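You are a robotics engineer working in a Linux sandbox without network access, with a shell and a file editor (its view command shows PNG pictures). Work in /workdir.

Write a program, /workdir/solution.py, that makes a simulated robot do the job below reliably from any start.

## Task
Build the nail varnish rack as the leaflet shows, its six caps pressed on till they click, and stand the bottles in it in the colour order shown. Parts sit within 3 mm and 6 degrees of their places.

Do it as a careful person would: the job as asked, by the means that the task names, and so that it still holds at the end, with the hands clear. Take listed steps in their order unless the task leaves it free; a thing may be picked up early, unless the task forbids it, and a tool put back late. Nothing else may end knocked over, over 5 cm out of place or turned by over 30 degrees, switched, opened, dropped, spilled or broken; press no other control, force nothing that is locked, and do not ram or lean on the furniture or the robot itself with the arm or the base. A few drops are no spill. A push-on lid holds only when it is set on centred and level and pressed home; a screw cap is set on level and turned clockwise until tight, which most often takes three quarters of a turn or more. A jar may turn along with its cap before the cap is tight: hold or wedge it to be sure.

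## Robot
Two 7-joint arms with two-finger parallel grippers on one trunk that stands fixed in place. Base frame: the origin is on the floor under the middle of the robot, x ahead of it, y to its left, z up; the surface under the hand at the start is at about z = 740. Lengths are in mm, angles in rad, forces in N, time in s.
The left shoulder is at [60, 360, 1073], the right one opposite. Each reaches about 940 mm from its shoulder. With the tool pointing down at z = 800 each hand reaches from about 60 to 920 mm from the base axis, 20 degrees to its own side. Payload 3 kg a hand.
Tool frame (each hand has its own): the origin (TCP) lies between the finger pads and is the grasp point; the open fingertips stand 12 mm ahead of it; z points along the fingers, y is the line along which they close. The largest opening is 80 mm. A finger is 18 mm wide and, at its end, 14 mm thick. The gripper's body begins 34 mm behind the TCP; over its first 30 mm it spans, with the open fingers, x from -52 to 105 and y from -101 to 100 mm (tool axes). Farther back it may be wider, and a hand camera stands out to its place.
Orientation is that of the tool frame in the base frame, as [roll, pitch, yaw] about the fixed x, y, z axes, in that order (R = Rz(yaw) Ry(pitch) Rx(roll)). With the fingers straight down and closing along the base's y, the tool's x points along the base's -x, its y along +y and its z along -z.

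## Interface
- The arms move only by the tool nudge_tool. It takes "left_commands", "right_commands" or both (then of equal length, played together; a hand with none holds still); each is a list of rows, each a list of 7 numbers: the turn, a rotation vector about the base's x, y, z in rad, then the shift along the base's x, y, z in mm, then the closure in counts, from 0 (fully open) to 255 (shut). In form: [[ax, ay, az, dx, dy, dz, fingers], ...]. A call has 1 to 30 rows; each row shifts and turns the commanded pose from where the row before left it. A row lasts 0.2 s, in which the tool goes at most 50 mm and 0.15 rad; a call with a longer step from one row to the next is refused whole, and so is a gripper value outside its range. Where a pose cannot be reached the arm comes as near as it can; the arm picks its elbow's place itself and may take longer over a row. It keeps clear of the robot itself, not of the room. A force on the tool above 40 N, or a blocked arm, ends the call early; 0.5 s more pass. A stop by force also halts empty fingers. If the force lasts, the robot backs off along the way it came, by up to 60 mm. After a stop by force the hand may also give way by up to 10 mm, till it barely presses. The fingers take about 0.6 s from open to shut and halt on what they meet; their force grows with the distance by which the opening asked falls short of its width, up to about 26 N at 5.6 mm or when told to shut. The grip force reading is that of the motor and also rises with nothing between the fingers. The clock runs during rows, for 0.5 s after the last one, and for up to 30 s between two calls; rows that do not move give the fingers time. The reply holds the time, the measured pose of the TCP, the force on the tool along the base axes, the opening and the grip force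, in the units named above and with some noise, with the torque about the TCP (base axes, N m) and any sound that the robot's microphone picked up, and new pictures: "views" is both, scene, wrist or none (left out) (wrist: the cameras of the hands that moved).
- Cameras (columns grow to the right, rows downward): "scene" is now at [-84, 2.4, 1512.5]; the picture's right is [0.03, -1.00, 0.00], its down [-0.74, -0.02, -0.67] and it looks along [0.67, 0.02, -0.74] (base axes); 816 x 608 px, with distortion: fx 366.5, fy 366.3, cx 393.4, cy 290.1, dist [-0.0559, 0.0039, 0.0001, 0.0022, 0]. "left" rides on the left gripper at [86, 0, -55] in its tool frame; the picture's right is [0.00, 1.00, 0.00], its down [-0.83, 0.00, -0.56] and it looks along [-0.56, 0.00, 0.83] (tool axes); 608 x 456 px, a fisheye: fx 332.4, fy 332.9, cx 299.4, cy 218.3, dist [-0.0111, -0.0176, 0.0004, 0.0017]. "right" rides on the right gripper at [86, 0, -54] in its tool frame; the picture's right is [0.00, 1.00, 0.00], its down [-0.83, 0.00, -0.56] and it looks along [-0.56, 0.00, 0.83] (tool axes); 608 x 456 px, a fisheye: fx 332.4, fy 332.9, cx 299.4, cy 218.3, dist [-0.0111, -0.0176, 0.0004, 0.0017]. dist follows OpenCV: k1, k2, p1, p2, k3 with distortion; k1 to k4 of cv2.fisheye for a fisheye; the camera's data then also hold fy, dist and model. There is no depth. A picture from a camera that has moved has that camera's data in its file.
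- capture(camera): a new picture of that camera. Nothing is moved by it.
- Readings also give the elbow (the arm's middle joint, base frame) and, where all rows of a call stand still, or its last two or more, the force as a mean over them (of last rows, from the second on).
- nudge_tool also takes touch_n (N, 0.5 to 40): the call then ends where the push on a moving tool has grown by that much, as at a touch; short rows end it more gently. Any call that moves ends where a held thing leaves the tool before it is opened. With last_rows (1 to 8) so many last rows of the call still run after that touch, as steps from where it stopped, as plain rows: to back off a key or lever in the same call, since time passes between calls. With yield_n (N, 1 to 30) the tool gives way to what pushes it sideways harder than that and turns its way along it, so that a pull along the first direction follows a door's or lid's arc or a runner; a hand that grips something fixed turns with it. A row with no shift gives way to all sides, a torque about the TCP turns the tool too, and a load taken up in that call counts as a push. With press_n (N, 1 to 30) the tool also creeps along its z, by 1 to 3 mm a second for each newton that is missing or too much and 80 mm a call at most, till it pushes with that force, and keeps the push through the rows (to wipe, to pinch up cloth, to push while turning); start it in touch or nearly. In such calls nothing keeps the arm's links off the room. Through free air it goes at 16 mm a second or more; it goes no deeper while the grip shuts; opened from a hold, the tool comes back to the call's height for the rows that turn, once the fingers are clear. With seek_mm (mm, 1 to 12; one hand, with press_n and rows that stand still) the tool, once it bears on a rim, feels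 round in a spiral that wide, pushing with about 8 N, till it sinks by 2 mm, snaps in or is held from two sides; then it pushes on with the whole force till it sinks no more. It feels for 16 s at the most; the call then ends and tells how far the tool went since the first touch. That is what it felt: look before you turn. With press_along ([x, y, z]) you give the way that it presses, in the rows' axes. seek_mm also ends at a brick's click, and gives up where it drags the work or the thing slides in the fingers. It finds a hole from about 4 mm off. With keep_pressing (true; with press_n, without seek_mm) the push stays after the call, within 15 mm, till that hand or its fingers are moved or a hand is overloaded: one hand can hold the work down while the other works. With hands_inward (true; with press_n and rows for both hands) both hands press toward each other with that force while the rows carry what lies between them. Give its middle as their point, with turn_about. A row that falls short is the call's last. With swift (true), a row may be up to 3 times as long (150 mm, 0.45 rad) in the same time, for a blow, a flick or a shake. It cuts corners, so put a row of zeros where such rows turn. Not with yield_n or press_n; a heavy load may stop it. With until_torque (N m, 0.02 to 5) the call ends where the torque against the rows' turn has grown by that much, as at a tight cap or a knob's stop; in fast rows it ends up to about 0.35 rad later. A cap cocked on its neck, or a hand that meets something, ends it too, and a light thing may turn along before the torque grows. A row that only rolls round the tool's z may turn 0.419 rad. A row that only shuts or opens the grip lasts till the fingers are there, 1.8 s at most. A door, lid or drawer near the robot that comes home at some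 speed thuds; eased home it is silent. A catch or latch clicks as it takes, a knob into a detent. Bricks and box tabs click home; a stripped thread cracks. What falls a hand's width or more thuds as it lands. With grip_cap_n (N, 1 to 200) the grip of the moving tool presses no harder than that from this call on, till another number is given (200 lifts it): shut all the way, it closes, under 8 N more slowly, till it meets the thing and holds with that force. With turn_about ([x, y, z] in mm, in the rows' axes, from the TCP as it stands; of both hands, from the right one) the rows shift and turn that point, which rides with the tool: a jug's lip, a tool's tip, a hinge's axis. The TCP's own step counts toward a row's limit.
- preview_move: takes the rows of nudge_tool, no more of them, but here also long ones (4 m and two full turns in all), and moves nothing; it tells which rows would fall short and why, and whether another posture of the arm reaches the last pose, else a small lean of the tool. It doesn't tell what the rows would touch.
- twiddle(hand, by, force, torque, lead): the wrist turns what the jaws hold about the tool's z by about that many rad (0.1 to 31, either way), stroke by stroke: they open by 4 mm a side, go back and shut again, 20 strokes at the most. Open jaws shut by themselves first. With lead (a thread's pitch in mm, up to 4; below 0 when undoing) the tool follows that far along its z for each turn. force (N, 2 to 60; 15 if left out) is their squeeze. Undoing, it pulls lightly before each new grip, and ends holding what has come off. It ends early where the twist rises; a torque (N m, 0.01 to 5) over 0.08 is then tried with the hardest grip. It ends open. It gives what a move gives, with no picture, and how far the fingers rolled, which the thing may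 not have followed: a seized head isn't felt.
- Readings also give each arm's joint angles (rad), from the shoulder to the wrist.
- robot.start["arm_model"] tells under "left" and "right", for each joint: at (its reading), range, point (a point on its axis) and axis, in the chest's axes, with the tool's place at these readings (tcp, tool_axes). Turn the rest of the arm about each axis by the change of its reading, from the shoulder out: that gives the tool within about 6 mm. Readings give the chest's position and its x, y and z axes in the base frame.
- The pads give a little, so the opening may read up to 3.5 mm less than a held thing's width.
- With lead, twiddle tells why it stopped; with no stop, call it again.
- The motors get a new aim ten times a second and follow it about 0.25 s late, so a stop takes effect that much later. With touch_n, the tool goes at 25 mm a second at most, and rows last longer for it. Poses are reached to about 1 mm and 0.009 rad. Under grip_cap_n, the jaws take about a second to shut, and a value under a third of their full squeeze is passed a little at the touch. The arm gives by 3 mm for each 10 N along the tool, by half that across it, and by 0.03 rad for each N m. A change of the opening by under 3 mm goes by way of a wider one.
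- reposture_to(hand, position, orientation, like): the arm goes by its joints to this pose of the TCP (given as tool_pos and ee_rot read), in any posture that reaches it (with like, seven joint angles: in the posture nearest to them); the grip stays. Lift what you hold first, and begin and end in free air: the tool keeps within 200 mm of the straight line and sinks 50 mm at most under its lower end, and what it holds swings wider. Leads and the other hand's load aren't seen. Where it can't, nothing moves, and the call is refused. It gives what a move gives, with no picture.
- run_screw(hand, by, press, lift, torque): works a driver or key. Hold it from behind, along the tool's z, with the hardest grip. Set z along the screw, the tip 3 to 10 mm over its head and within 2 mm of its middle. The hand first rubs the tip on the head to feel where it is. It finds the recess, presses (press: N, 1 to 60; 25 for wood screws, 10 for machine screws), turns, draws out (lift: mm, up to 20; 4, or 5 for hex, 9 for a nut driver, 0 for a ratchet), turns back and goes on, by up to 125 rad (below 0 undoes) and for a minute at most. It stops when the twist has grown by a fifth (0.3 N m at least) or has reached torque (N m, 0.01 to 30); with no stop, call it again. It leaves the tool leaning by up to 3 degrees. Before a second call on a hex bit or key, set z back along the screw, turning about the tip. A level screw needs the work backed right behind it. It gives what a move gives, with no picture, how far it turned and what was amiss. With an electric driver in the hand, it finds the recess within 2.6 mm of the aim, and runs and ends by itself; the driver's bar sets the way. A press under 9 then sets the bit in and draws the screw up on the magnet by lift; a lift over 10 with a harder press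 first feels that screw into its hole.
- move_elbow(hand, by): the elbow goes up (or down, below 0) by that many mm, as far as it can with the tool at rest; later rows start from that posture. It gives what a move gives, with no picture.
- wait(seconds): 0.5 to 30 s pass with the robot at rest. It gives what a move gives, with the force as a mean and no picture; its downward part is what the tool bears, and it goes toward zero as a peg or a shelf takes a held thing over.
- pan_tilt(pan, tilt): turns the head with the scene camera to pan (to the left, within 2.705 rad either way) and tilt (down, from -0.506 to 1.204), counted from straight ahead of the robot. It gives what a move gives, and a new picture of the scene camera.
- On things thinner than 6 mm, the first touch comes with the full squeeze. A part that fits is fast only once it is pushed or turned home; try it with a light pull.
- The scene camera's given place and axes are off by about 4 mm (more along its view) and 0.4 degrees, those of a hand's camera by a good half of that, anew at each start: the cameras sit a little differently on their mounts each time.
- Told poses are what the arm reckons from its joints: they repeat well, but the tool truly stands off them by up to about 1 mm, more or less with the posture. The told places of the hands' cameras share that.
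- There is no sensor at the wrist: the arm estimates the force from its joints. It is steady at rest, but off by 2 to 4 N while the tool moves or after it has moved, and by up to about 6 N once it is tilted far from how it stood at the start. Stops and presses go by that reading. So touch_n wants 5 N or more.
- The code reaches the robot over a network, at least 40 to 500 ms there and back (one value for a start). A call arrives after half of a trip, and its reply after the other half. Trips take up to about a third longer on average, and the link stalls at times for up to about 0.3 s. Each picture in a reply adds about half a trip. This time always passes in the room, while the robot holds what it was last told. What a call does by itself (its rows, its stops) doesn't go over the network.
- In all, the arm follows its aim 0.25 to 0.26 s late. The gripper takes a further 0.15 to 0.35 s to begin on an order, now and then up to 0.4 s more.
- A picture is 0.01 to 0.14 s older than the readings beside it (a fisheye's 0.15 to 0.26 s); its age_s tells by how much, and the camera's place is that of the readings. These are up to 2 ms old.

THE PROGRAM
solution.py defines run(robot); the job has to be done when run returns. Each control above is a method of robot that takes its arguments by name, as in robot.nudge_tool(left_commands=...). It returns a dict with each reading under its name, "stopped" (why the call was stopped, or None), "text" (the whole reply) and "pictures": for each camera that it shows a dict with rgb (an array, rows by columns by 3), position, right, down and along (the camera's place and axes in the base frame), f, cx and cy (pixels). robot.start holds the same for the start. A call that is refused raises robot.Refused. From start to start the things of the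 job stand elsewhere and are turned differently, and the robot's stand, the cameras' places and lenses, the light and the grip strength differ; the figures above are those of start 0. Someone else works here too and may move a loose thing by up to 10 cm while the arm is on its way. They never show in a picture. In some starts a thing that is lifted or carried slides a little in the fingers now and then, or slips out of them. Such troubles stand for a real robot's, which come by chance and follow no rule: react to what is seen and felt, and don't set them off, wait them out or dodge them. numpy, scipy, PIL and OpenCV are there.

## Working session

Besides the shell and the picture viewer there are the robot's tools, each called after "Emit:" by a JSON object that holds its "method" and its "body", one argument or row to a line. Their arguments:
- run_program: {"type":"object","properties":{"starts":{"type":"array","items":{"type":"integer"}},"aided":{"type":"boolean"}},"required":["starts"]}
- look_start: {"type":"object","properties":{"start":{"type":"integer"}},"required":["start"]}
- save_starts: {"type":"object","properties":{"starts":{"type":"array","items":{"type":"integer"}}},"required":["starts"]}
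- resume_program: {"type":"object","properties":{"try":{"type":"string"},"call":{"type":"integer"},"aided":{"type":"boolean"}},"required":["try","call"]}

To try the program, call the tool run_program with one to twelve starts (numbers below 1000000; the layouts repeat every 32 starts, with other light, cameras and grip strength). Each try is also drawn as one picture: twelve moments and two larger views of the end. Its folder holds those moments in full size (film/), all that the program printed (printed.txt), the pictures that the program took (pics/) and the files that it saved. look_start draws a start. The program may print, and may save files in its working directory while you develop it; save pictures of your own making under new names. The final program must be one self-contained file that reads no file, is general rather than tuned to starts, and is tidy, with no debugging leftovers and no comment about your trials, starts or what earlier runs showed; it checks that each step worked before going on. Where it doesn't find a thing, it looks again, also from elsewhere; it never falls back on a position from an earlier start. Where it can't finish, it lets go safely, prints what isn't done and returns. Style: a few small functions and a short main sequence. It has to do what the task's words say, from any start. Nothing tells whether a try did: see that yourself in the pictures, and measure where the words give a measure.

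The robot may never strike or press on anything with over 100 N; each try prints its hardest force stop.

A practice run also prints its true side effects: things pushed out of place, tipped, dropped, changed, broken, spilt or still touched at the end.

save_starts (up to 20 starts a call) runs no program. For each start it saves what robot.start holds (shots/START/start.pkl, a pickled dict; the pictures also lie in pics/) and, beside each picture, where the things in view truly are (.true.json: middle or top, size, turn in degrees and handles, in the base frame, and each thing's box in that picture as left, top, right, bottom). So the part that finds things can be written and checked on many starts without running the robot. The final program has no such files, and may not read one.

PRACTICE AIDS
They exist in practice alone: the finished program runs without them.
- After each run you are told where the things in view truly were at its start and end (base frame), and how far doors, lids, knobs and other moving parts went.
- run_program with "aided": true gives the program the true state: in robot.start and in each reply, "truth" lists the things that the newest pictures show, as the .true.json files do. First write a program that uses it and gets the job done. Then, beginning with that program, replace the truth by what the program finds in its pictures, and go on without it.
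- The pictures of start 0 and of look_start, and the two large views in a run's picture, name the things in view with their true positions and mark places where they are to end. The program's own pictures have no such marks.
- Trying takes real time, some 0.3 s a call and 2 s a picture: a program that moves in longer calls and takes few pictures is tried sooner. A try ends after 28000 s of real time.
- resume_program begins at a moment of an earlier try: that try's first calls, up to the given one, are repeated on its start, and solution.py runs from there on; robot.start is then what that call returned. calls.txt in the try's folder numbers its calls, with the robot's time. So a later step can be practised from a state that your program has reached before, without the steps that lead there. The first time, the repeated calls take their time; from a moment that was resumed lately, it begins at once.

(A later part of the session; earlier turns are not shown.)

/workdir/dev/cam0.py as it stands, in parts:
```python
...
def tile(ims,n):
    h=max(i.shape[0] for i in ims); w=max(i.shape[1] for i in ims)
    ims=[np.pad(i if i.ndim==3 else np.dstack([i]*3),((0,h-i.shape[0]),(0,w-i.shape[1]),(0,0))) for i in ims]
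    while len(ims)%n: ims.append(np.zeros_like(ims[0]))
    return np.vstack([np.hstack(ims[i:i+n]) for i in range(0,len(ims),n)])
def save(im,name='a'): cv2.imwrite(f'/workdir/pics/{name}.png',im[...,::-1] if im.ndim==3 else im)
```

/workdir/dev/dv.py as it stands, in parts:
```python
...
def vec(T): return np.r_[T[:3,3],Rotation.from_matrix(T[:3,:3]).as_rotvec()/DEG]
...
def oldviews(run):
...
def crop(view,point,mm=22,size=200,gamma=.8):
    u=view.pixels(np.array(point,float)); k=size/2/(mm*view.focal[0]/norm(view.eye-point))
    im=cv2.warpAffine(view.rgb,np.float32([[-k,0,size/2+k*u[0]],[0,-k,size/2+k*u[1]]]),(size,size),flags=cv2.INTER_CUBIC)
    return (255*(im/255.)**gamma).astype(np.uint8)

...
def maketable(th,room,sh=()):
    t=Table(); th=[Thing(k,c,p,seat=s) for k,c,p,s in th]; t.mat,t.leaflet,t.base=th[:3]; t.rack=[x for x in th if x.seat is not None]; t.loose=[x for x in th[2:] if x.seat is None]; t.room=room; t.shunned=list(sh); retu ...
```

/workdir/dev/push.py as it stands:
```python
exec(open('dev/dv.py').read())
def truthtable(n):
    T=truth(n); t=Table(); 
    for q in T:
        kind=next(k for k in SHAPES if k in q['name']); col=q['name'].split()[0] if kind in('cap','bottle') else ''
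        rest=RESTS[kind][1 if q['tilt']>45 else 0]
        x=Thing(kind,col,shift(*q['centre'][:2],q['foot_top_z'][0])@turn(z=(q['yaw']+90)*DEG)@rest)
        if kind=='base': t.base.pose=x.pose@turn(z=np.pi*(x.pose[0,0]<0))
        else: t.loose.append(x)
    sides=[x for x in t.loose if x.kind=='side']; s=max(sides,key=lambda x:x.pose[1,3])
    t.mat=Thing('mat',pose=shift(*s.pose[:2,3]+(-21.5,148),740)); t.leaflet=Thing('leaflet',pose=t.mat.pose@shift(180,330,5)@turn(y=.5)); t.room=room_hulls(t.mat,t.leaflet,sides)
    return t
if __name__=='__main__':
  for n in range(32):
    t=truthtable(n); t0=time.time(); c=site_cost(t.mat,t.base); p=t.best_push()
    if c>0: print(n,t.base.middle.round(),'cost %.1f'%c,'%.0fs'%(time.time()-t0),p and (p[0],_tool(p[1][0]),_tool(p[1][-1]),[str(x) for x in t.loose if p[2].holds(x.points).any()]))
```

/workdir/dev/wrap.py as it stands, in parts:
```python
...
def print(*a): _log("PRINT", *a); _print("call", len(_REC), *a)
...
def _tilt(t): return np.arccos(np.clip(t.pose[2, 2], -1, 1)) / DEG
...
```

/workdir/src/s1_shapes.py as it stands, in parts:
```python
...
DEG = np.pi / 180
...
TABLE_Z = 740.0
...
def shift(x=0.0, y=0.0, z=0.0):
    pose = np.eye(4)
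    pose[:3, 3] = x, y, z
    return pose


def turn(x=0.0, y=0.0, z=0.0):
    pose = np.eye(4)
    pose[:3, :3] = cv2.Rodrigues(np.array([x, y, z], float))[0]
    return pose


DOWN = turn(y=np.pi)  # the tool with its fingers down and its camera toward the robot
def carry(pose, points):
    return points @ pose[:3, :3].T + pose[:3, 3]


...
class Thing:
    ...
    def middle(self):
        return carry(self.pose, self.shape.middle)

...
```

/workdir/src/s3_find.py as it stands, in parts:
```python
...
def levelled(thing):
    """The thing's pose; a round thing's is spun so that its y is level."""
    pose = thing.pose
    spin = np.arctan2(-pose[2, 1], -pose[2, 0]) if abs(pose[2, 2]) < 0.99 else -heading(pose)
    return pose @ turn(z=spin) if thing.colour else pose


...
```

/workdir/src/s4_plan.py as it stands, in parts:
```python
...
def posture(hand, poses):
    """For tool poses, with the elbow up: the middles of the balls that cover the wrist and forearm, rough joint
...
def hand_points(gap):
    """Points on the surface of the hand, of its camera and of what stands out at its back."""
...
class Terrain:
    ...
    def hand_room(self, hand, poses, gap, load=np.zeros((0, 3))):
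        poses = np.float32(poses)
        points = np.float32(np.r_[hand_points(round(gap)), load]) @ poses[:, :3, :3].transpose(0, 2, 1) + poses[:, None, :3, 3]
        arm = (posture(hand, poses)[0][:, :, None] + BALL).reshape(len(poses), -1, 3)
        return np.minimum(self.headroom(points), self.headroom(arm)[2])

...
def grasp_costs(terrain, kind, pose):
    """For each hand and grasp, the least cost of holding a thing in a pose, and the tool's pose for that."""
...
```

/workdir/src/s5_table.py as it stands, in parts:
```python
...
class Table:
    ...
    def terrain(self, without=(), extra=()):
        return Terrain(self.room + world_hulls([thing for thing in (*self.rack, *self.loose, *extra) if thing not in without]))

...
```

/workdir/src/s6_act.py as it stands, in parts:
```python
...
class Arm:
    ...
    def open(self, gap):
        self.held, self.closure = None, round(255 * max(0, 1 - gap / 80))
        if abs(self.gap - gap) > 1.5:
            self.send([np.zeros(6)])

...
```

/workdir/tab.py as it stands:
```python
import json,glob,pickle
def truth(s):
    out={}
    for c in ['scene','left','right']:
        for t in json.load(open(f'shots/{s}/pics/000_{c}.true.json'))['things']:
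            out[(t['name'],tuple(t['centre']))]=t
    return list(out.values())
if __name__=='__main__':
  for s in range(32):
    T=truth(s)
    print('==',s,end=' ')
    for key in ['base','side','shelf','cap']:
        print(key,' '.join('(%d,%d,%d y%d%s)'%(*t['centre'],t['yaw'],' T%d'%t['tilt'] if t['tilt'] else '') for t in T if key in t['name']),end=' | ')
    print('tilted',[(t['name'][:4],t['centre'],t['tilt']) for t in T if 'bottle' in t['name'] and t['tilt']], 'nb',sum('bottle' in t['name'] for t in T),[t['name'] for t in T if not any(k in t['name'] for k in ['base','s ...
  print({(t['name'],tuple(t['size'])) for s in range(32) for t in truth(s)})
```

```bash
cd /workdir && cat src/s5_table.py; sed -n 1,200p src/s6_act.py
```

```text
# ---------------------------------------------------------------- what is known about the table

class Trouble(Exception):
    """A step didn't work."""


class Table:
    def __init__(self):
        self.mat = self.leaflet = None
        self.base = Thing("base", pose=shift(*AHEAD, TABLE_Z), seat=np.eye(4))
        self.rack, self.loose, self.rails, self.room = [self.base], [], [], []
        self.shunned = []  # tool poses at which something went wrong

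    @property
    def known(self):
        return [self.mat, self.leaflet, *self.rack, *self.loose]

    def to_do(self):
        return [part for part in LEAFLET if all(apart(part.pose, thing.seat)[0] > 1 for thing in self.rack)]

    def missing(self):
        wanted, found = (collections.Counter((thing.kind, thing.colour) for thing in things) for things in (self.to_do(), self.loose))
        return wanted - found

    def built(self, parts=LEAFLET):
        return [part.at(self.base.pose @ part.pose) for part in parts]

    def terrain(self, without=(), extra=()):
        return Terrain(self.room + world_hulls([thing for thing in (*self.rack, *self.loose, *extra) if thing not in without]))

    def update(self, views):
        """Keeps what the pictures show to be still where it was, and searches them for the rest."""
        if not self.leaflet:
            self.mat = find_mat(views) or self.mat
            if not self.mat:
                raise Trouble("the mat isn't in sight")
            self.leaflet = find_leaflet(views, self.mat)
        area = self.mat.pose[:2, 3] + np.array([(-400, -660), (370, 660)])
        if not Search(views, [self.mat, self.leaflet], [self.mat], *area).find_rack(self.rack):
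            raise Trouble("the rack's base isn't in sight")
        hints = [*self.loose, *self.built(self.to_do()[:1])]  # the next part may have slid into its place
        self.rack = [thing for thing in self.rack if thing is self.base or not self.unseated(thing, views)]
        self.loose = [thing for thing in self.loose if locate([thing], views, self.known, self.mat) > SURE]
        for floors in ([self.mat], [self.mat, *(thing for thing in self.rack if not thing.colour)]):
            if self.missing():
                self.gather(Search(views, self.known, floors, *area), hints)
        if len(self.rails) < len(SLOTS) and len(self.rack) == 1:
            self.rails = [thing.pose for thing in self.loose if thing.kind == "side"]
            self.room = room_hulls(self.mat, self.leaflet, self.rails)

    def unseated(self, thing, views):
        others = [other for other in self.known if other is not thing]
        views = best_views(views, [thing], others)
        return views and fit([thing], views, others, (1, 1, 1, 1, 1, 1))[1] < 0.25

    def gather(self, search, hints):
        for (kind, colour), count in sorted(self.missing().items(), key=lambda item: -SHAPES[item[0][0]].radius):
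            poses = [thing.pose for thing in hints if (thing.kind, thing.colour) == (kind, colour)]
            self.loose += itertools.islice(search.find(kind, colour, poses), count)

    def spots(self, thing, keep_free=()):
        radius = {"shelf": 100, "side": 70, "bottle": 40, "cap": 15}[thing.kind]
        return list(self.terrain([thing], [*self.built(), *keep_free]).free_spots(self.mat, radius, 3))

    def way(self, things, goals, without=()):
        """Of some things, the one that gets to a goal most easily and its next transfer; or None."""
        ways = []
        for direct in (True, False):
            if not any(transfer.cost < 2 * HANDLING for _, transfer in ways):
                for thing in things:
                    relays = [] if direct else relay_poses(thing.kind, self.spots(thing), thing.pose[2, 2] > 0.8)
                    transfer = plan(self.terrain([thing, *without]), self.mat, thing, goals, relays, self.shunned)
                    ways += [(thing, transfer)] if transfer else []
        return min(ways, key=lambda way: way[1].cost, default=None)

    def way_aside(self, thing, keep_free=()):
        return self.way([thing], relay_poses(thing.kind, self.spots(thing, [thing.at(thing.pose), *keep_free]), True))

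    def way_to_unblock(self, thing, goals, keep_free=()):
        """The transfer that takes a neighbour away which keeps a thing from its goals; or None."""
        crowded = np.vstack([thing.points, goals[0][:3, 3]])
        near = sorted((other for other in self.loose if other is not thing), key=lambda other: norm(crowded - other.middle, axis=1).min())
        needed = next((count for count in range(1, 6) if self.way([thing], goals, near[:count])), 0)
        return next(filter(None, (self.way_aside(other, keep_free) for other in near[:needed][::-1] + near[needed:2 * needed])), None)

    def hemmed_in(self):
        """The things that the hands would hardly get at beside the rack when their turn comes."""
        for thing in self.loose:
            last = max(index for index, part in enumerate(LEAFLET) if str(part) == str(thing))
            now, then = (grasp_costs(self.terrain(self.loose, parts), thing.kind, levelled(thing))[0].min()
                         for parts in ([], self.built(LEAFLET[:last])))
            if then > now + 2.5 and thing.kind != "side":
                yield thing

    def best_push(self):
        """Where the bare base stands ill: the hand and the tool's path that push it to a better site, and the lane
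        that has to be free for that. Else None."""
        best, least = None, site_cost(self.mat, self.base) - HANDLING
        movable = [thing for thing in self.loose if thing.kind != "side"]
        fixed = self.terrain([self.base, *movable])
        for direction in np.array([(1, 0), (-1, 0), (0, 1), (0, -1)]):
            for distance in range(20, 300, 20):
                base = self.base.at(settled(self.mat, self.base.at(self.base.pose @ shift(*direction * distance))))
                if fixed.headroom(base.points * (1, 1, 0) + (TABLE_Z + MAT_TOP + 1) * UP)[1] < 0:
                    break
                cost = site_cost(self.mat, base) + distance / 50
                if cost < least:
                    lane = Thing("lane", pose=base.pose @ shift(*-direction * distance / 2),
                                 shape=Shape([(0, 0, *120 + abs(direction) * distance / 2, -10, 120)], step=500))
                    cost += HANDLING * sum(lane.holds(thing.points).any() for thing in movable)
                    for hand, path in itertools.product(HANDS, push_paths(self.mat, self.base, direction, distance)):
                        total = cost + fixed.cost(hand, path, 80).max() if cost < least else np.inf
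                        if total < least - 0.05:
                            best, least = (hand, path, lane), total
        return best
# ---------------------------------------------------------------- moving

class Arm:
    def __init__(self, robot, hand):
        self.robot, self.hand, self.reply = robot, hand, robot.start
        self.mount, self.closure = None, 0
        self.held, self.hold, self.width = None, None, 0  # a thing, its pose in the tool frame and its width

    @property
    def pose(self):
        pose = shift(*self.reply[f"{self.hand}_tool_pos"])
        pose[:3, :3] = Rotation.from_euler("xyz", self.reply[f"{self.hand}_ee_rot"]).as_matrix()
        return pose

    @property
    def gap(self):
        return self.reply[f"{self.hand}_finger_gap"]

    def heed(self, reply, feeling=False):
        """Takes in the reply to a move; tells whether the move ran to its end."""
        self.reply = reply
        if self.held:
            self.held.pose = self.pose @ self.hold
            if self.gap < 0.6 * self.width:
                thing, self.held = self.held, None
                raise Trouble(f"the {thing} slipped out of the fingers")
        if reply["stopped"] and not feeling:
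            raise Trouble(f"the {self.hand} arm was {reply['stopped']}")
        return not reply["stopped"]

    def send(self, steps, **touch):
        """Plays steps (turn and shift); tells whether they all ran."""
        rows = [[*map(float, step), self.closure] for step in steps]
        return all(self.heed(self.robot.nudge_tool(**{f"{self.hand}_commands": rows[first:first + 30]}, **touch), bool(touch))
                   for first in range(0, len(rows), 30))

    def move(self, *poses, step=35, **touch):
        """Goes straight through poses, slowly on the way down. The arm sets its aim in whole millimetres."""
        steps, here = [], self.pose
        for goal in poses:
            way = (goal - here)[:3, 3]
            for pose in sweep(self.hand, here, shift(*way.round() - way) @ goal, min(step, 25) if way[2] < 0 else step):
                steps.append(np.r_[rotation_between(here, pose), (pose - here)[:3, 3]])
                here = pose
            steps += [np.zeros(6)] * int(norm(way) > 12)
        return self.send(steps, **touch)

    def swing(self, goal):
        """Travels by the joints, in short legs. That keeps the elbow on top; in rows it would wander toward the wall."""
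        way = sweep(self.hand, self.pose, goal, 20)
        for leg in np.array_split(way, (len(way) + 8) // 9):
            pose, joints = leg[-1], posture(self.hand, leg)[1][-1]
            joints[::2] *= -np.sign(SHOULDERS[self.hand][1])
            try:
                self.heed(self.robot.reposture_to(hand=self.hand, position=pose[:3, 3].tolist(), like=joints.tolist(),
                                                  orientation=Rotation.from_matrix(pose[:3, :3]).as_euler("xyz").tolist()))
            except self.robot.Refused:
                self.move(pose)

    def go(self, goal):
        for tolerance in ((0.6, 0.5), (1.5, 2)):
            if (apart(self.pose, goal) > tolerance).any():
                self.move(goal)
        if apart(self.pose, goal).max() > 5:
            raise Trouble(f"the {self.hand} arm fell short")

    def feel(self, pose, force=7):
        """Creeps toward a pose till something is touched; tells how far short it stopped."""
        self.move(pose, step=3, touch_n=force)
        return apart(self.pose, pose)[0]

    def open(self, gap):
        self.held, self.closure = None, round(255 * max(0, 1 - gap / 80))
        if abs(self.gap - gap) > 1.5:
            self.send([np.zeros(6)])

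    def rise(self, height, step=8):
        self.move(shift(z=height) @ self.pose, step=step)

    def let_go(self, play=PLAY):
        self.open(self.gap + play)
        self.rise(60, 15)

    def lower(self, target, deeper):
        """Lowers the held thing straight onto its target; tells how far above it the thing stopped."""
        way = (target - self.held.pose)[:3, 3]
        if abs(way[:2]).max() > 0.55:
            self.move(shift(*way[:2]) @ self.pose)
        self.feel(shift(z=way[2] - deeper) @ self.pose, 6)
        return self.held.pose[2, 3] - target[2, 3]

    def click(self):
        """Presses the held cap down till it is heard to snap."""
        for _ in range(10):
            if "snap" in self.reply["text"]:
                return
            if self.reply[f"{self.hand}_contact_force"][2] > 24:
                break
            self.send([(0, 0, 0, 0, 0, -2)])
        raise Trouble("the cap didn't click")

    def look(self):
        picture = self.robot.capture(camera=self.hand)["pictures"][self.hand]
        hand = Thing("hand", pose=self.pose, shape=hand_shape(round(self.gap)))
        return View(picture, self.pose @ (MOUNT if self.mount is None else self.mount), hand)


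# ---------------------------------------------------------------- the job

DEPTHS = {"side": SLOT_TOP - PLATE, "shelf": PIN, "cap": PIN - SHELF_TOP, "bottle": SHELF_TOP - WELL_FLOOR}  # of the joints
TOURS = (((-250, 380, 15, 0), (-250, 130, 15, 0), (28, 130, 0, 0), (28, 380, 0, 0)),  # ahead of the mat's middle, aside, tilt, yaw
         ((-230, 260, 30, 0), (-110, 20, 10, 0), (90, 60, -10, -90), (120, 270, -5, -90), (60, 330, 0, 90), (-120, 330, 0, 90)))
SLIDES = [shift(x, 0, z) for x, z in ((7, 0), (-7, 0), (0, 7), (0, 14))] + [turn(y=tilt * DEG) for tilt in (-30, -15, 15, 30)]


class Builder:
    def __init__(self, robot):
        self.robot, self.table = robot, Table()
        self.arms = {hand: Arm(robot, hand) for hand in HANDS}

    # ---- getting about

    def fly(self, arm, goal):
        load = carry(inv(arm.pose), arm.held.points) if arm.held else np.zeros((0, 3))
        top, *bends = route(self.table.terrain([arm.held]), arm.hand, arm.pose, goal, arm.gap, load)
        if apart(arm.pose, top)[0] > 1:
            arm.move(top)
        for pose in bends:
            arm.swing(pose)
        if apart(arm.pose, goal).max() > 2:
            arm.go(goal)

    def park(self, but=None):
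        for hand, arm in self.arms.items():
            if arm is not but and apart(arm.pose, PARKS[hand])[0] > 20:
                self.fly(arm, PARKS[hand])

    def travel(self, arm, goal):
        self.park(but=arm)
        self.fly(arm, goal)

    # ---- looking

    def tour(self, arm, lookouts):
        """Pictures of the table from those of the lookouts that the hand reaches."""
        side, views = np.sign(SHOULDERS[arm.hand][1]), []
        middle = self.table.mat.pose[:2, 3] if self.table.mat else AHEAD
        for x, y, tilt, yaw in lookouts:
            pose = shift(*middle) @ shift(x, side * y, TABLE_Z + 250) @ turn(y=tilt * DEG) @ turn(z=side * yaw * DEG) @ DOWN
            if np.isfinite(posture(arm.hand, pose[None])[2]):
                self.travel(arm, pose)
                arm.open(80)
                views.append(arm.look())
        if arm.mount is None:
            arm.mount = camera_mount(views)
            for view in views:
                view.pose = view.hand.pose @ arm.mount
        return views

    def survey(self, thorough=False):
        """Looks the table over, from further places too if asked to or where something is missing."""
        views = []
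        if not self.table.mat:
            self.park()
            self.table.mat = find_mat([View(self.robot.capture(camera="scene")["pictures"]["scene"])])
        for lookouts in TOURS:
            if not views or thorough or self.table.missing():
                views += [view for arm in self.arms.values() for view in self.tour(arm, lookouts)]
                self.table.update(views)

    def examine(self, arm, thing):
        """Finds a thing's exact pose from close by."""
        table = self.table
        thing.views = [arm.look(), *thing.views[:2]]
        refit([thing], thing.views, table.known, slack(table.mat, thing))
        unsink(thing)
        if thing.kind == "cap":
            refit([thing], thing.views[:1], table.known, (2, 2, 0.3, 12, 12, 12), guesses=thing.pose @ CAP_TUMBLES)
        if refit([thing], thing.views[:1], table.known, (2, 2, 0.1, 0.05, 0.05, 2)) < 0.38:
            table.loose.remove(thing)
            raise Trouble(f"the {thing} isn't where it was")

    def check_hold(self, arm, view):
        """Finds how the held thing sits in the fingers."""
        thing = arm.held
        guesses = {"cap": thing.pose @ CAP_TUMBLES, "shelf": [thing.pose @ shift(y=y) for y in range(-96, 97, 12)]}.get(thing.kind, [])
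        share = refit([thing], [view], self.table.known, (2, 0.2, 2, 0.5, 4, 0.5), arm.pose, [*arm.pose @ SLIDES @ arm.hold, *guesses])
        if share < 0.35:
            raise Trouble(f"the {thing} has shifted in the fingers")
        arm.hold = inv(arm.pose) @ thing.pose

    def check_seat(self, arm, thing, seat):
        """Makes sure that a part sits in its place, and counts it to the rack. A cap has told so by its click."""
        table, views, pitch = self.table, [arm.look()], 2 * np.pi / SYMMETRY[thing.kind]
        seat = seat @ turn(z=pitch * round(heading(inv(table.base.pose @ seat) @ thing.pose) / pitch))
        thing.pose = table.base.pose @ seat
        refit([thing, *table.rack], views, table.known, (1.5, 1.5, 0.3, 0.02, 0.02, 1))
        if thing.kind != "cap" and (refit([thing], views, table.known, (1, 1, 1, 1, 1, 1)) < 0.3
                                    or (apart(thing.pose, table.base.pose @ seat) > (3, 6)).any()):
            raise Trouble(f"the {thing} doesn't sit right")
```

```bash
cd /workdir && sed -n 201,400p src/s6_act.py; cat dev/wrap.py build.sh dev/fakes.sh
```

```text
        thing.seat, thing.pose = seat, table.base.pose @ seat
        table.loose.remove(thing)
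        table.rack.append(thing)

    # ---- handling

    @contextlib.contextmanager
    def trying(self, tool):
        """Shuns a tool pose from now on if there is trouble in the block."""
        self.table.shunned.append(tool)
        yield
        self.table.shunned.pop()

    def pick(self, arm, thing, transfer):
        """Takes hold of a thing; tells whether the grasp still suited it after a closer look."""
        planned = thing.pose @ transfer.grasp
        height = max(55, 15 - self.table.terrain().hand_room(arm.hand, planned[None], 80)[2, 0])
        with self.trying(planned):
            self.travel(arm, shift(z=height) @ planned)
            arm.open(80)
            self.examine(arm, thing)
            tool = thing.pose @ transfer.grasp
            if apart(planned, tool)[1] > 6 or not self.table.terrain([thing]).admits(arm.hand, tool, transfer.gap, 1):
                return False
            arm.open(transfer.gap)
            arm.go(shift(z=height) @ tool)
            if arm.feel(tool) > 3:
                raise Trouble(f"the fingers met something on the way to the {thing}")
            arm.open(0)
            if not -3.5 < arm.gap - transfer.width < 2.5:
                raise Trouble(f"the fingers missed the {thing}")
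        miss = inv(arm.pose) @ tool
        arm.hold = shift(miss[0, 3], 0, miss[2, 3]) @ turn(y=miss[0, 2]) @ inv(transfer.grasp)
        arm.held, arm.width, thing.views = thing, transfer.width, []
        arm.rise(15)
        return True

    def aim(self, arm, target, height, on_rack):
        """Brings the held thing over its target, going by pictures of both; gives the target as it was seen."""
        table, thing, seat = self.table, arm.held, inv(self.table.base.pose) @ target
        self.travel(arm, shift(z=height) @ target @ inv(arm.hold))
        for _ in range(4):
            view = arm.look()
            self.check_hold(arm, view)
            if on_rack:
                if refit(table.rack, [view], table.known, (2, 2, 0.3, 0.02, 0.02, 1), shift(*target[:3, 3])) < 0.33:
                    raise Trouble("the rack isn't where it was")
                target = table.base.pose @ seat
            tool, before = target @ inv(arm.hold), thing.pose
            if not table.terrain([thing]).admits(arm.hand, tool, arm.gap, 3):
                raise Trouble(f"the {thing} can't be set down as it is held")
            arm.go(shift(z=height) @ tool)
            if apart(before, thing.pose).max() < 4:
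                break
        return target

    def insert(self, arm, target):
        """Sets the held part into its joint, feeling around for it where it lands on the rim."""
        thing, seat = arm.held, inv(self.table.base.pose) @ target
        for aside in (0 * UP, 0 * UP, *1.7 * RING[[0, 6, 2, 8, 4, 10]]):
            target = self.aim(arm, self.table.base.pose @ seat, DEPTHS[thing.kind] + 15, True)
            if arm.lower(target @ shift(*aside), 1.5) < 4.5:
                return arm.click() if thing.kind == "cap" else None
            arm.rise(15)
        raise Trouble(f"the {thing} won't go in")

    def transfer(self, thing, transfer, seat=None):
        """One pick and place, onto the table or, if it ends the thing's way there, into a seat on the rack."""
        arm, seating = self.arms[transfer.hand], seat is not None and transfer.final
        if not self.pick(arm, thing, transfer):
            return
        with self.trying(transfer.target @ transfer.grasp):
            if seating:
                self.insert(arm, transfer.target)
            else:
                arm.lower(self.aim(arm, transfer.target, 20, False), 0.5)
        arm.let_go(transfer.gap - transfer.width + 1)
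        if seating:
            self.check_seat(arm, thing, seat)
        else:
            thing.pose = settled(self.table.mat, thing)
            self.examine(arm, thing)

    def push(self, arm, path):
        """Pushes the base along a path."""
        base = self.table.base
        self.travel(arm, shift(z=40) @ path[0])
        arm.open(80)
        if arm.feel(path[0]) > 3 or not arm.move(*path[1:], step=5, touch_n=20):
            raise Trouble("the base is stuck")
        base.pose = settled(self.table.mat, base.at(shift(*(path[-1] - path[1])[:2, 3]) @ base.pose))
        arm.move(path[-2], step=5)
        arm.let_go()

    def put_down(self, arm):
        """Puts the held thing on a free spot."""
        thing = arm.held
        arm.rise(15)
        rest = shift(*-thing.middle[:2], -ground([self.table.mat], thing.middle)) @ settled(self.table.mat, thing)
        tools = np.array([spot @ turn(z=angle * DEG) @ rest @ inv(arm.hold) for spot in self.table.spots(thing) for angle in range(0, 360, 30)])
        if not len(tools):
            raise Trouble(f"there is no room to put the {thing} down")
        tool = tools[np.argmin(self.table.terrain([thing]).cost(arm.hand, shift(z=10) @ tools, arm.gap + PLAY))]
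        self.travel(arm, shift(z=30) @ tool)
        arm.feel(shift(z=-10) @ tool, 6)

    def free_hands(self):
        for arm in self.arms.values():
            if arm.held:
                self.put_down(arm)
            if arm.pose[2, 3] < TABLE_Z + 220:
                arm.let_go()

    # ---- deciding

    def site_base(self):
        """Pushes the bare base to where it stands firm and within easy reach, clearing its way first."""
        table = self.table
        for _ in range(12):
            push = len(table.rack) == 1 and table.best_push()
            if not push:
                return
            hand, path, lane = push
            in_the_way = [thing for thing in table.loose if thing.kind != "side" and (
                lane.holds(thing.points).any() or Terrain(world_hulls([thing])).hand_room(hand, path, 80)[1].min() < 0)]
            if not in_the_way:
                self.push(self.arms[hand], path)
                self.survey()
            elif way := next(filter(None, (table.way_aside(thing, [lane]) for thing in in_the_way)), None):
                self.transfer(*way)
            else:
                return

    def make_room(self):
        for thing in list(self.table.hemmed_in()):
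            if way := self.table.way_aside(thing):
                self.transfer(*way)

    def fit_part(self, part):
        """Brings a part into its place, with as many changes of grip and neighbours moved as that takes."""
        table = self.table
        for _ in range(12):
            things, goals = [thing for thing in table.loose if str(thing) == str(part)], [table.base.pose @ part.pose]
            if not things:
                raise Trouble(f"no {part} is in sight")
            way = table.way(things, goals)
            if way:
                self.transfer(*way, part.pose)
            elif way := table.way_to_unblock(things[0], goals):
                self.transfer(*way)
            if part not in table.to_do():
                return
            if not way:
                break
        raise Trouble(f"there is no way to fit the {part}")

    def build(self, thorough):
        """Looks the table over and does what is left to do; tells whether nothing was."""
        self.free_hands()
        self.survey(thorough)
        parts = self.table.to_do()
        self.site_base()
        self.make_room()
        for part in parts:
            self.fit_part(part)
        return not parts


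def run(robot):
    builder, setbacks = Builder(robot), collections.Counter()  # by the number of parts that are left to fit
    while (count := setbacks[len(builder.table.to_do())]) < 6:
        try:
            if builder.build(thorough=count > 1):
                break
        except (Trouble, robot.Refused) as trouble:
            print(f"Trouble: {trouble}.")
        setbacks[len(builder.table.to_do())] += 1
    for step in (builder.free_hands, builder.park):
        with contextlib.suppress(Trouble, robot.Refused):
            step()
    left = builder.table.to_do()
    print("Not fitted: " + ", ".join(map(str, left)) if left else "The rack is built and filled.")


# ================= dev harness
import pickle as _pk, sys as _sys, time as _time, traceback as _tb
np.set_printoptions(precision=1, suppress=True, linewidth=200)
_LOG = []; _REC = []; _run = run; _BENCH = []; _STATES = {}
def _vec(T): return np.r_[T[:3, 3], Rotation.from_matrix(T[:3, :3]).as_rotvec() / DEG]
def _f(a): return "[" + " ".join("%.1f" % x for x in a) + "]"
def _log(*a): _LOG.append("%d " % len(_REC) + " ".join(map(str, a)))
_print = print
def print(*a): _log("PRINT", *a); _print("call", len(_REC), *a)
_refit = refit
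def _truth():
    for _, _, r in _REC[::-1][:1]:
        t = r.get("truth")
        if t: return t["things"] if isinstance(t, dict) else t
    return []
def _err(t):
    c = [q for q in _truth() if t.kind in q["name"] and (t.kind != "bottle" or t.colour in q["name"])]
    if not c: return ""
    q = min(c, key=lambda q: norm(q["centre"] - t.middle))
    if t.kind == "cap" and norm(q["centre"] - t.middle) > 25: return ""
    return "ERR %s T%.0f%s" % (_f(t.middle - q["centre"]), q["tilt"], "" if t.colour else " yaw %+.1f" % ((heading(t.pose) / DEG - q["yaw"]) % 180 - 90))
def _tilt(t): return np.arccos(np.clip(t.pose[2, 2], -1, 1)) / DEG
def refit(things, views, others, spread, frame=None, guesses=()):
    t = things[0]; before = t.pose; m0 = t.middle; share = t.share = _refit(things, views, others, spread, frame, guesses)
    who = _sys._getframe(1).f_code.co_name
    if who not in ("locate", "find_leaflet"):
        R = frame[:3, :3] if frame is not None else np.eye(3)
        _log("  fit", who, t, len(things), "share %.2f" % share, _f((t.middle - m0) @ R), _f(rotation_between(before, t.pose) @ R / DEG), "at", _f(t.pose[:3, 3]), "T%.0f" % _tilt(t), _err(t))
    return share
def _trace(cls, name, before=None, after=None):
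    old = getattr(cls, name)
    def new(self, *a, **k):
        if before: _log(name, before(self, *a, **k))
        r = old(self, *a, **k)
        if after: _log("  " + name, after(self, r, *a, **k))
        return r
    setattr(cls, name, new)
def _tool(T): return "%s tilt %.0f yaw %.0f" % (_f(T[:3, 3]), np.arcsin(-T[2, 0]) / DEG, heading(T @ DOWN) / DEG)
def _things(ts): return "; ".join("%s %s%s %.2f" % (t.colour or t.kind, ",".join("%.0f" % x for x in t.middle), " T%.0f" % _tilt(t) if _tilt(t) > 1.5 else "", getattr(t, "share", 0)) for t in ts)
def _snap(t):
    if t.leaflet: _STATES[len(_REC)] = ([(x.kind, x.colour, x.pose, x.seat) for x in t.known], t.room, list(t.shunned))
    return ""
_trace(Builder, "transfer", lambda s, t, tr, seat=None: _snap(s.table) + "%s %s %s cost %.1f w%d %s -> %s" % (t, tr.hand, "SEAT" if seat is not None and tr.final else "relay" if seat is not None else "aside", tr.cost, tr.width, _tool(t.pose @ tr.grasp), _tool(tr.target @ tr.grasp)))
_trace(Builder, "push", lambda s, arm, path: "%s %s -> %s" % (arm.hand, _tool(path[0]), _tool(path[-1])))
_trace(Arm, "lower", None, lambda arm, r, target, *a: "short %.1f off %s F %s gap %.1f" % (r, _f((arm.held.pose - target)[:2, 3]), _f(arm.reply[arm.hand + "_contact_force"]), arm.gap))
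_trace(Builder, "build", lambda s, **k: _BENCH.append(s) or "")
_trace(Table, "update", lambda s, v: _snap(s) + "%d views" % len(v), lambda s, r, *a: "rack %d missing %s: " % (len(s.rack), list(s.missing().elements())) + _things([s.base] + s.loose))
_HOOK = []
class _Robot:
    def __init__(self, robot): self.r = robot; self.start = robot.start; self.Refused = robot.Refused
    def __getattr__(self, name):
        def call(**k):
            try: r = getattr(self.r, name)(**k)
            except self.Refused as e: _log("REFUSED", name, k.get("position"), str(e)[:200]); raise
            _REC.append((name, k, {**r, "pictures": {c: {**p, "rgb": None} for c, p in (r.get("pictures") or {}).items()}}))
            odd = [l[:150] for l in r["text"].split("\n") if not l.startswith(("left_", "right_", "chest", "head", "time", "left joints", "right joints")) and l.strip()]
            odd = ["touch" if "changed by as much as was asked" in l else l for l in odd]
            if odd and name != "capture": _log("    >", *odd)
            return r
        return call
def run(robot):
    t0 = _time.time()
    try: _run(_Robot(robot))
    except Exception: print(_tb.format_exc()[-900:])
    if getattr(robot, "replay", 0) != 1:
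        _snap(_BENCH[0].table)
        _pk.dump(({**robot.start, "pictures": {}}, _REC), open("rec.pkl", "wb")); open("log.txt", "w").write("\n".join(_LOG) + "\n"); _pk.dump(_STATES, open("states.pkl", "wb"))
    _print("real %.0f" % (_time.time() - t0), "cpu %.0f" % _time.process_time())
#!/bin/bash
# ./build.sh -> dev build (with logging); ./build.sh final -> clean build
cd /workdir
python3 - "$1" <<'P'
import glob,sys
s="\n\n\n".join(open(f).read().strip("\n") for f in sorted(glob.glob('src/s*.py')))+"\n"
if sys.argv[1]=='final': s="".join(l for l in s.splitlines(True) if '# DEV' not in l)
else: s='import os; os.environ["OPENBLAS_NUM_THREADS"]="1"\n'+s+open('dev/wrap.py').read()
open('solution.py','w').write(s); compile(s,'solution.py','exec'); print(s.count("\n"),'lines')
P
echo "$@" | tr ' ' '\n' | xargs -P2 -I{} sh -c 'python3 dev/fake.py {} > /tmp/k{}.txt 2>&1'
for n in "$@"; do echo "== $n: $(grep -c transfer /tmp/k$n.txt) transfers; $(tail -1 /tmp/k$n.txt | cut -c1-100)"; grep -E "cost (1[0-9]|[2-9][0-9])|push|PRINT Tr" /tmp/k$n.txt | sed -E 's/transfer //; s/\.[0-9]([] ])/\1/g' | cut -c1-130 | head -${H:-5}; done
```

```bash
cd /workdir && ./build.sh && bash dev/fakes.sh 6 10; head -3 /tmp/k6.txt | cut -c1-200
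```

```text
1476 lines
== 6: 1 transfers; 0 transfer side right SEAT cost 4.2 w10 [720.9 -174.0 825.4] tilt 20 yaw 0 -> [639.1 119.2 833.8] ti
== 10: 5 transfers; 289 transfer blue bottle right SEAT cost 5.3 w18 [881.9 -106.8 797.8] tilt 30 yaw 15 -> [688.6 -23.1
202 red bottle right SEAT cost 10 w17 [891 -46 813] tilt 40 yaw 30 -> [638 70 859] tilt 40 yaw 30
Trouble: there is no way to fit the gold cap.
Trouble: there is no way to fit the gold cap.
Trouble: there is no way to fit the gold cap.
```

```bash
cd /workdir && cat dev/fake.py; cat dev/dv.py | head -70; cat dev/first.py dev/p.sh; cut -c1-200 /tmp/k6.txt | head -20
```

```text
# dry run of planning with a perfect kinematic robot and known things: fake.py LAYOUT | RUN CALL
__name__='x'; exec(open('dev/push.py').read())
class Fake:
    replay=1
    class Refused(Exception): pass
    def __init__(s): s.T={'left':shift(602,285,1072)@DOWN,'right':shift(642,-189,1018)@DOWN}; s.g={h:80 for h in HANDS}; s.t=0; s.start=s.reply()
    def reply(s):
        r={'stopped':None,'text':'time snap'}
        for h in HANDS: r.update({h+'_tool_pos':s.T[h][:3,3].copy(),h+'_ee_rot':Rotation.from_matrix(s.T[h][:3,:3]).as_euler('xyz'),h+'_finger_gap':s.g[h],h+'_joint angles':[0]*7,h+'_contact_force':[0,0,0]})
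        return r
    def reposture_to(s,hand,position,orientation,like):
        s.T[hand]=shift(*position); s.T[hand][:3,:3]=Rotation.from_euler('xyz',orientation).as_matrix(); s.t+=2; LEGS.append((hand,s.T[hand].copy(),like)); return s.reply()
    def nudge_tool(s,left_commands=None,right_commands=None,**k):
        h='left' if left_commands else 'right'; s.t+=.8
        for r in left_commands or right_commands:
            assert norm(r[:3])<=.15 and norm(r[3:6])<=50,r
            s.T[h][:3,:3]=turn(*r[:3])[:3,:3]@s.T[h][:3,:3]; s.T[h][:3,3]+=r[3:6]; s.g[h]=80*(1-r[6]/255) if r[6]<255 else W[0]; s.t+=.2
        return s.reply()
LEGS=[]; W=[0]; _p=Builder.pick
def pick(s,a,t,tr): W[0]=tr.width; return _p(s,a,t,tr)
Builder.pick=pick; Arm.look=lambda s:None; unsink=lambda t:None; refit=lambda *a,**k:.9
a=sys.argv[1]
TAB=loadtable(a,int(sys.argv[2])) if 'start' in a else maketable(*pickle.load(open(f'tables/{a}.pkl','rb'))) if os.path.exists(f'tables/{a}.pkl') else truthtable(int(a))
exec(os.environ.get('EDIT',''))
def survey(s,*a): s.table=TAB
Builder.survey=survey
R=Fake(); run(R); _print("\n".join(l for l in _LOG if ' lower' not in l and not ('SEAT cost 3' in l) and 'build' not in l),R.t)
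pickle.dump(LEGS,open(f'/tmp/legs_{a}.pkl','wb'))
import os; os.environ["OPENBLAS_NUM_THREADS"]="1"
import glob,pickle,sys,time,json
sys.path.insert(0,'/workdir'); sys.path.insert(0,'/workdir/dev')
for f in sorted(glob.glob('/workdir/src/s*.py')): exec(compile(open(f).read(),f,'exec'))
exec(compile(open('/workdir/dev/wrap.py').read(),'/workdir/dev/wrap.py','exec')); print=_print
from cam0 import tile,save,grid as gridlines,Cam
from tab import truth
np.set_printoptions(precision=2,suppress=True,linewidth=170)
def toolpose(reply,h):
    T=shift(*reply[h+'_tool_pos']); T[:3,:3]=Rotation.from_euler('xyz',reply[h+'_ee_rot']).as_matrix(); return T
def vec(T): return np.r_[T[:3,3],Rotation.from_matrix(T[:3,:3]).as_rotvec()/DEG]
def overlay(view,things,others=(),k=2,crop=None,gamma=.7):
    im=cv2.resize((255*(view.rgb/255.)**gamma).astype(np.uint8),None,fx=k,fy=k,interpolation=cv2.INTER_CUBIC)
    P,_=view.outline(things,others)
    for u in view.pixels(P): cv2.circle(im,tuple(((u+.5)*k).astype(int).tolist()),0 if k<3 else 1,(0,255,0),-1)
    if crop:
        m=(view.pixels(things[0].middle)*k).astype(int); c=int(crop*k); im=np.pad(im,((c,c),(c,c),(0,0))); m=np.clip(m,0,[608*k,456*k]).astype(int); im=im[m[1]:m[1]+2*c,m[0]:m[0]+2*c]
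    return im[::-1,::-1] if view.fisheye else im
def oldviews(run):
    V={h:[] for h in HANDS}
    for s in pickle.load(open(f'runs/{run}/shots.pkl','rb')):
        if s['model']!='fisheye': continue
        h=s['hand']; T=toolpose(s['reply'],h); V[h].append(View(s,T@MOUNT,Thing('hand',pose=T,shape=hand_shape(80))))
    for h in HANDS:
        M=camera_mount(V[h])
        for v in V[h]: v.pose=v.hand.pose@M
    return V['left']+V['right']
def compare(t,T):
    c=[q for q in T if t.kind in q['name'] and (t.kind!='bottle' or t.colour in q['name'])]
    if not c: return ''
    q=min(c,key=lambda q:norm(q['centre']-t.middle)); d=t.middle-q['centre']
    if t.kind=='cap' and norm(d)>12: return 'at %s'%t.middle.round()
    tilt=np.arccos(np.clip(t.pose[2,2],-1,1))/DEG
    dy='' if t.colour else ' yaw%+.1f'%((heading(t.pose)/DEG-q['yaw']-90+90)%180-90 if t.kind!='side' else (heading(t.pose)/DEG-q['yaw']-90+180)%360-180)
    return '%s%s tilt%+.0f'%(d.round(1),dy,tilt-q['tilt'])+(' !!!!' if norm(d)>4 or abs(tilt-q['tilt'])>6 else '')
_RUNS={}
def runviews(run):
    """call number -> View (with calibrated mounts), and the replies"""
    if run in _RUNS: return _RUNS[run]
    start,rec=pickle.load(open(f'/workdir/runs/{run}/rec.pkl','rb'))
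    files=sorted(glob.glob(f'/workdir/runs/{run}/pics/*.png'),key=lambda f:int(os.path.basename(f).split('_')[0]))[3:]
    V={}; last=start
    for i,(a,b,r) in enumerate(rec): last={**last,**r}; rec[i]=(a,b,last)
    for (n,(name,k,r)),f in zip([(i+1,c) for i,c in enumerate(rec) if c[0]=='capture'],files):
        h=k['camera']; p={**r['pictures'][h],'rgb':cv2.imread(f)[...,::-1].copy()}
        if h=='scene': V[n]=View(p); V[n].name=h; continue
        T=toolpose(r,h); V[n]=View(p,T@MOUNT,Thing('hand',pose=T,shape=hand_shape(round(r[h+'_finger_gap'])))); V[n].name=h
    c=f'/workdir/runs/{run}/mounts.pkl'
    if not os.path.exists(c): pickle.dump({h:camera_mount([v for v in V.values() if v.name==h][:4]) for h in HANDS},open(c,'wb'))
    M=pickle.load(open(c,'rb'))
    for v in V.values():
        if v.hand: v.pose=v.hand.pose@M[v.name]
    _RUNS[run]=V,[start]+[r for _,_,r in rec]; return _RUNS[run]
def crop(view,point,mm=22,size=200,gamma=.8):
    u=view.pixels(np.array(point,float)); k=size/2/(mm*view.focal[0]/norm(view.eye-point))
    im=cv2.warpAffine(view.rgb,np.float32([[-k,0,size/2+k*u[0]],[0,-k,size/2+k*u[1]]]),(size,size),flags=cv2.INTER_CUBIC)
    return (255*(im/255.)**gamma).astype(np.uint8)

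def loadtable(run,call):
    S=pickle.load(open(f'/workdir/runs/{run}/states.pkl','rb')); th,room,sh=S[max(n for n in S if n<=call)]
    return maketable(th,room,sh)
def maketable(th,room,sh=()):
    t=Table(); th=[Thing(k,c,p,seat=s) for k,c,p,s in th]; t.mat,t.leaflet,t.base=th[:3]; t.rack=[x for x in th if x.seat is not None]; t.loose=[x for x in th[2:] if x.seat is None]; t.room=room; t.shunned=list(sh); return t
# first survey on saved pictures
exec(open('dev/dv.py').read())
for run in (sys.argv[1:] or ["008_start%d"%n for n in (33,38,40,42,45,50,55,57)]+["011_start%d"%n for n in (84,85,64,73,87,88)])[int(os.environ.get("O",0))::int(os.environ.get("S",1))]:
    views=oldviews(run) if run<'009' else [v for n,v in runviews(run)[0].items() if v.hand][:8]
    n=int(run.split('start')[1]); T=truth(n%32); t=Table(); t0=time.time(); t.update(views)
    print(run,'%.0fs'%(time.time()-t0),'missing',list(t.missing().elements()),'leaflet',(t.leaflet.pose-t.mat.pose)[:2,3].round(),' '.join('%s %.2f%s'%(x.colour or x.kind,x.share,' '+compare(x,T) if '!!' in compare(x,T) else '') for x in t.known[1:]))
    pickle.dump(([(x.kind,x.colour,x.pose,x.seat) for x in t.known],t.room),open(f'tables/{n%32}.pkl','wb'))
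O=0 S=2 python3 "$@" > /tmp/o0.txt 2>&1 & O=1 S=2 python3 "$@" > /tmp/o1.txt 2>&1; wait; cat /tmp/o0.txt /tmp/o1.txt
Trouble: there is no way to fit the gold cap.
Trouble: there is no way to fit the gold cap.
Trouble: there is no way to fit the gold cap.
Trouble: there is no way to fit the gold cap.
Trouble: there is no way to fit the gold cap.
Trouble: there is no way to fit the gold cap.
Not fitted: gold cap, red bottle, orange bottle, yellow bottle, green bottle, teal bottle, blue bottle, purple bottle, pink bottle, white bottle
real 51 cpu 51
0 transfer side right SEAT cost 4.2 w10 [720.9 -174.0 825.4] tilt 20 yaw 0 -> [639.1 119.2 833.8] tilt 20 yaw 35 308.79999999999734
```

```bash
cd /workdir && cat > /tmp/t1.py <<'E'
exec(open('dev/dv.py').read())
t=maketable(*pickle.load(open('tables/6.pkl','rb')))
print('mat',vec(t.mat.pose),'leaflet',vec(t.leaflet.pose))
for x in t.loose:
    if x.kind=='cap' or norm(x.middle[:2]-(830,272))<150: print(x,x.middle,_tilt(x))
for q in truth(6):
    if 'cap' in q['name']: print(q)
V=oldviews('008_start38')
cap=min([x for x in t.loose if x.kind=='cap'],key=lambda x:norm(x.middle[:2]-(830,272)))
vs=sorted(V,key=lambda v:norm(v.eye-cap.middle))[:4]
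save(tile([crop(v,cap.middle,30,300) for v in vs]+[crop(v,cap.middle,120,300) for v in vs],4))
E
python3 /tmp/t1.py; cat dev/gutter.py; cat dev/ed.py
```

```text
mat [668.69  20.43 740.     0.     0.     0.16] leaflet [846.89 343.13 745.09  -0.19  29.25   0.62]
shelf [720.99 285.09 752.65] 0.0659144562682125
gold cap [696.2  510.32 747.08] 0.009198487935930125
gold cap [641.61 283.94 752.48] 0.021893733389976452
gold cap [812.61 377.11 753.89] 2.718239570527826
gold cap [815.78 454.21 747.67] 0.007994290474904155
gold cap [814.35 216.68 753.11] 3.8256452448341727
gold cap [829.53 272.14 746.22] 10.525472781583964
{'name': 'gold end cap', 'centre': [826.0, 270.0, 750.0], 'size': [16.0, 16.0, 14.0], 'yaw': 171.0, 'tilt': 27, 'foot_top_z': [739.0, 760.0], 'box': [570, 231, 578, 241]}
exec(open('dev/dv.py').read())
t=maketable(*pickle.load(open(f'tables/6.pkl','rb'))); ter=t.terrain(t.loose); rnd=np.random.default_rng(0); t0=time.time()
for name,tilt in (('up',0),('lean',25),('lying',90),('holeup',175)):
    C=[]; bad=[]
    for i in range(50):
        yaw=rnd.uniform(-180,180) if name!='lean' else rnd.normal(0,15); x=rnd.uniform(827,839) if name!='lean' else rnd.uniform(822,830)
        cap=Thing('cap','gold',shift(x,272,750)@turn(*rnd.normal(0,5*DEG,3))@turn(z=yaw*DEG)@turn(y=tilt*DEG)@shift(z=-7))
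        cap.pose=shift(z=-(cap.points[:,2]-ground([t.mat],cap.points)).min()+rnd.uniform(-1.5,.5))@cap.pose
        c,_=grasp_costs(ter,'cap',levelled(cap)); C.append(c.min())
        if np.isinf(c.min()): bad.append((round(x),round(yaw)))
    print(name,np.median(C).round(1),len(bad),bad[:12])
print(len(GRASPS['cap']),'%.0f ms'%((time.time()-t0)*5))
import glob
def sub(old,new):
    hits=[f for f in glob.glob('/workdir/src/s*.py')+['/workdir/dev/wrap.py','/workdir/dev/fake.py'] if old in open(f).read()]
    assert len(hits)==1 and open(hits[0]).read().count(old)==1,(old,hits)
    s=open(hits[0]).read(); open(hits[0],'w').write(s.replace(old,new))
def between(a,b,new):
    hits=[f for f in glob.glob('/workdir/src/s*.py') if a in open(f).read()]
    assert len(hits)==1,(a,hits)
    s=open(hits[0]).read(); i=s.index(a); j=s.index(b,i) if b else len(s); open(hits[0],'w').write(s[:i]+new+s[j:])
```

View /workdir/pics/a.png

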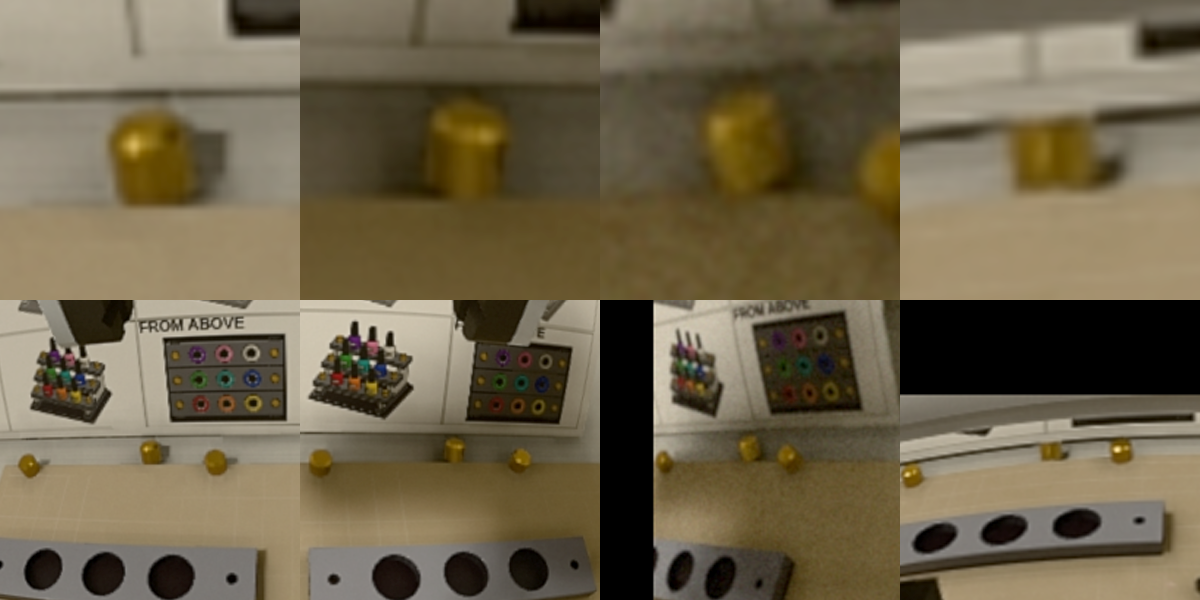

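```bash
cd /workdir && cat > /tmp/t1.py <<'E'
exec(open('dev/dv.py').read())
t=maketable(*pickle.load(open('tables/6.pkl','rb')))
cap=min([x for x in t.loose if x.kind=='cap'],key=lambda x:norm(x.middle[:2]-(830,272)))
print(cap.pose)
ter=t.terrain(t.loose)
c,tools=grasp_costs(ter,'cap',levelled(cap)); print(np.isfinite(c).sum(),c.min())
for tilt in (0,10,20,30,40):
  for ah in (9.5,12,13.5,15.5):
    tool=shift(*cap.middle)@turn(y=-tilt*DEG)@DOWN@shift(z=-ah)
    P=carry(tool,hand_points(28)); cells=np.int32(P[:,:2]-ter.ORIGIN+.5); h=P[:,2]-TABLE_Z-ter.maps[0][cells[:,0],cells[:,1]]
    print(tilt,ah,posture('left',tool[None])[2],ter.hand_room('left',tool[None],28)[:,0],hand_points(28)[h.argmin()])
E
python3 /tmp/t1.py
```

```text
[[  0.99   0.01   0.15 828.5 ]
 [  0.01   0.99  -0.11 272.91]
 [ -0.15   0.11   0.98 739.34]
 [  0.     0.     0.     1.  ]]
0 inf
0 9.5 [0.47] [-17.28 -20.28 -31.28] [-52.    23.08 -42.  ]
0 12 [0.45] [-14.78 -17.78 -28.78] [-52.    23.08 -42.  ]
0 13.5 [0.44] [-13.28 -16.28 -27.28] [-52.    23.08 -42.  ]
0 15.5 [0.43] [-11.28 -14.28 -25.28] [-52.    23.08 -42.  ]
10 9.5 [0.] [ 2.    2.   -6.87] [ 9.  14.  12.2]
10 12 [0.] [ 4.46  4.46 -1.41] [ 9.  14.  12.2]
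10 13.5 [0.] [5.94 5.94 0.06] [ 9.  14.  12.2]
10 15.5 [0.] [7.91 7.91 2.03] [ 9.  14.  12.2]
20 9.5 [0.] [ 0.61  0.61 -5.24] [ 9.  14.  12.2]
20 12 [0.] [2.96 2.96 0.11] [ 9.  14.  12.2]
20 13.5 [0.] [4.37 4.37 1.52] [ 9.  14.  12.2]
20 15.5 [0.] [6.24 6.24 3.4 ] [ 9.  14.  12.2]
30 9.5 [0.] [-2.95 -2.95 -3.62] [ 99. -23. -44.]
30 12 [0.] [-0.78 -0.78 -0.78] [ 99. -23. -44.]
30 13.5 [0.] [0.52 0.52 0.52] [ 99. -23. -44.]
30 15.5 [0.] [2.25 2.25 2.25] [ 99. -23. -44.]
40 9.5 [0.] [-22.43 -22.43 -22.43] [ 99. -23. -44.]
40 12 [0.] [-20.52 -20.52 -20.52] [ 99. -23. -44.]
40 13.5 [0.] [-19.37 -19.37 -19.37] [ 99. -23. -44.]
40 15.5 [0.] [-17.83 -17.83 -17.83] [ 99. -23. -44.]
```

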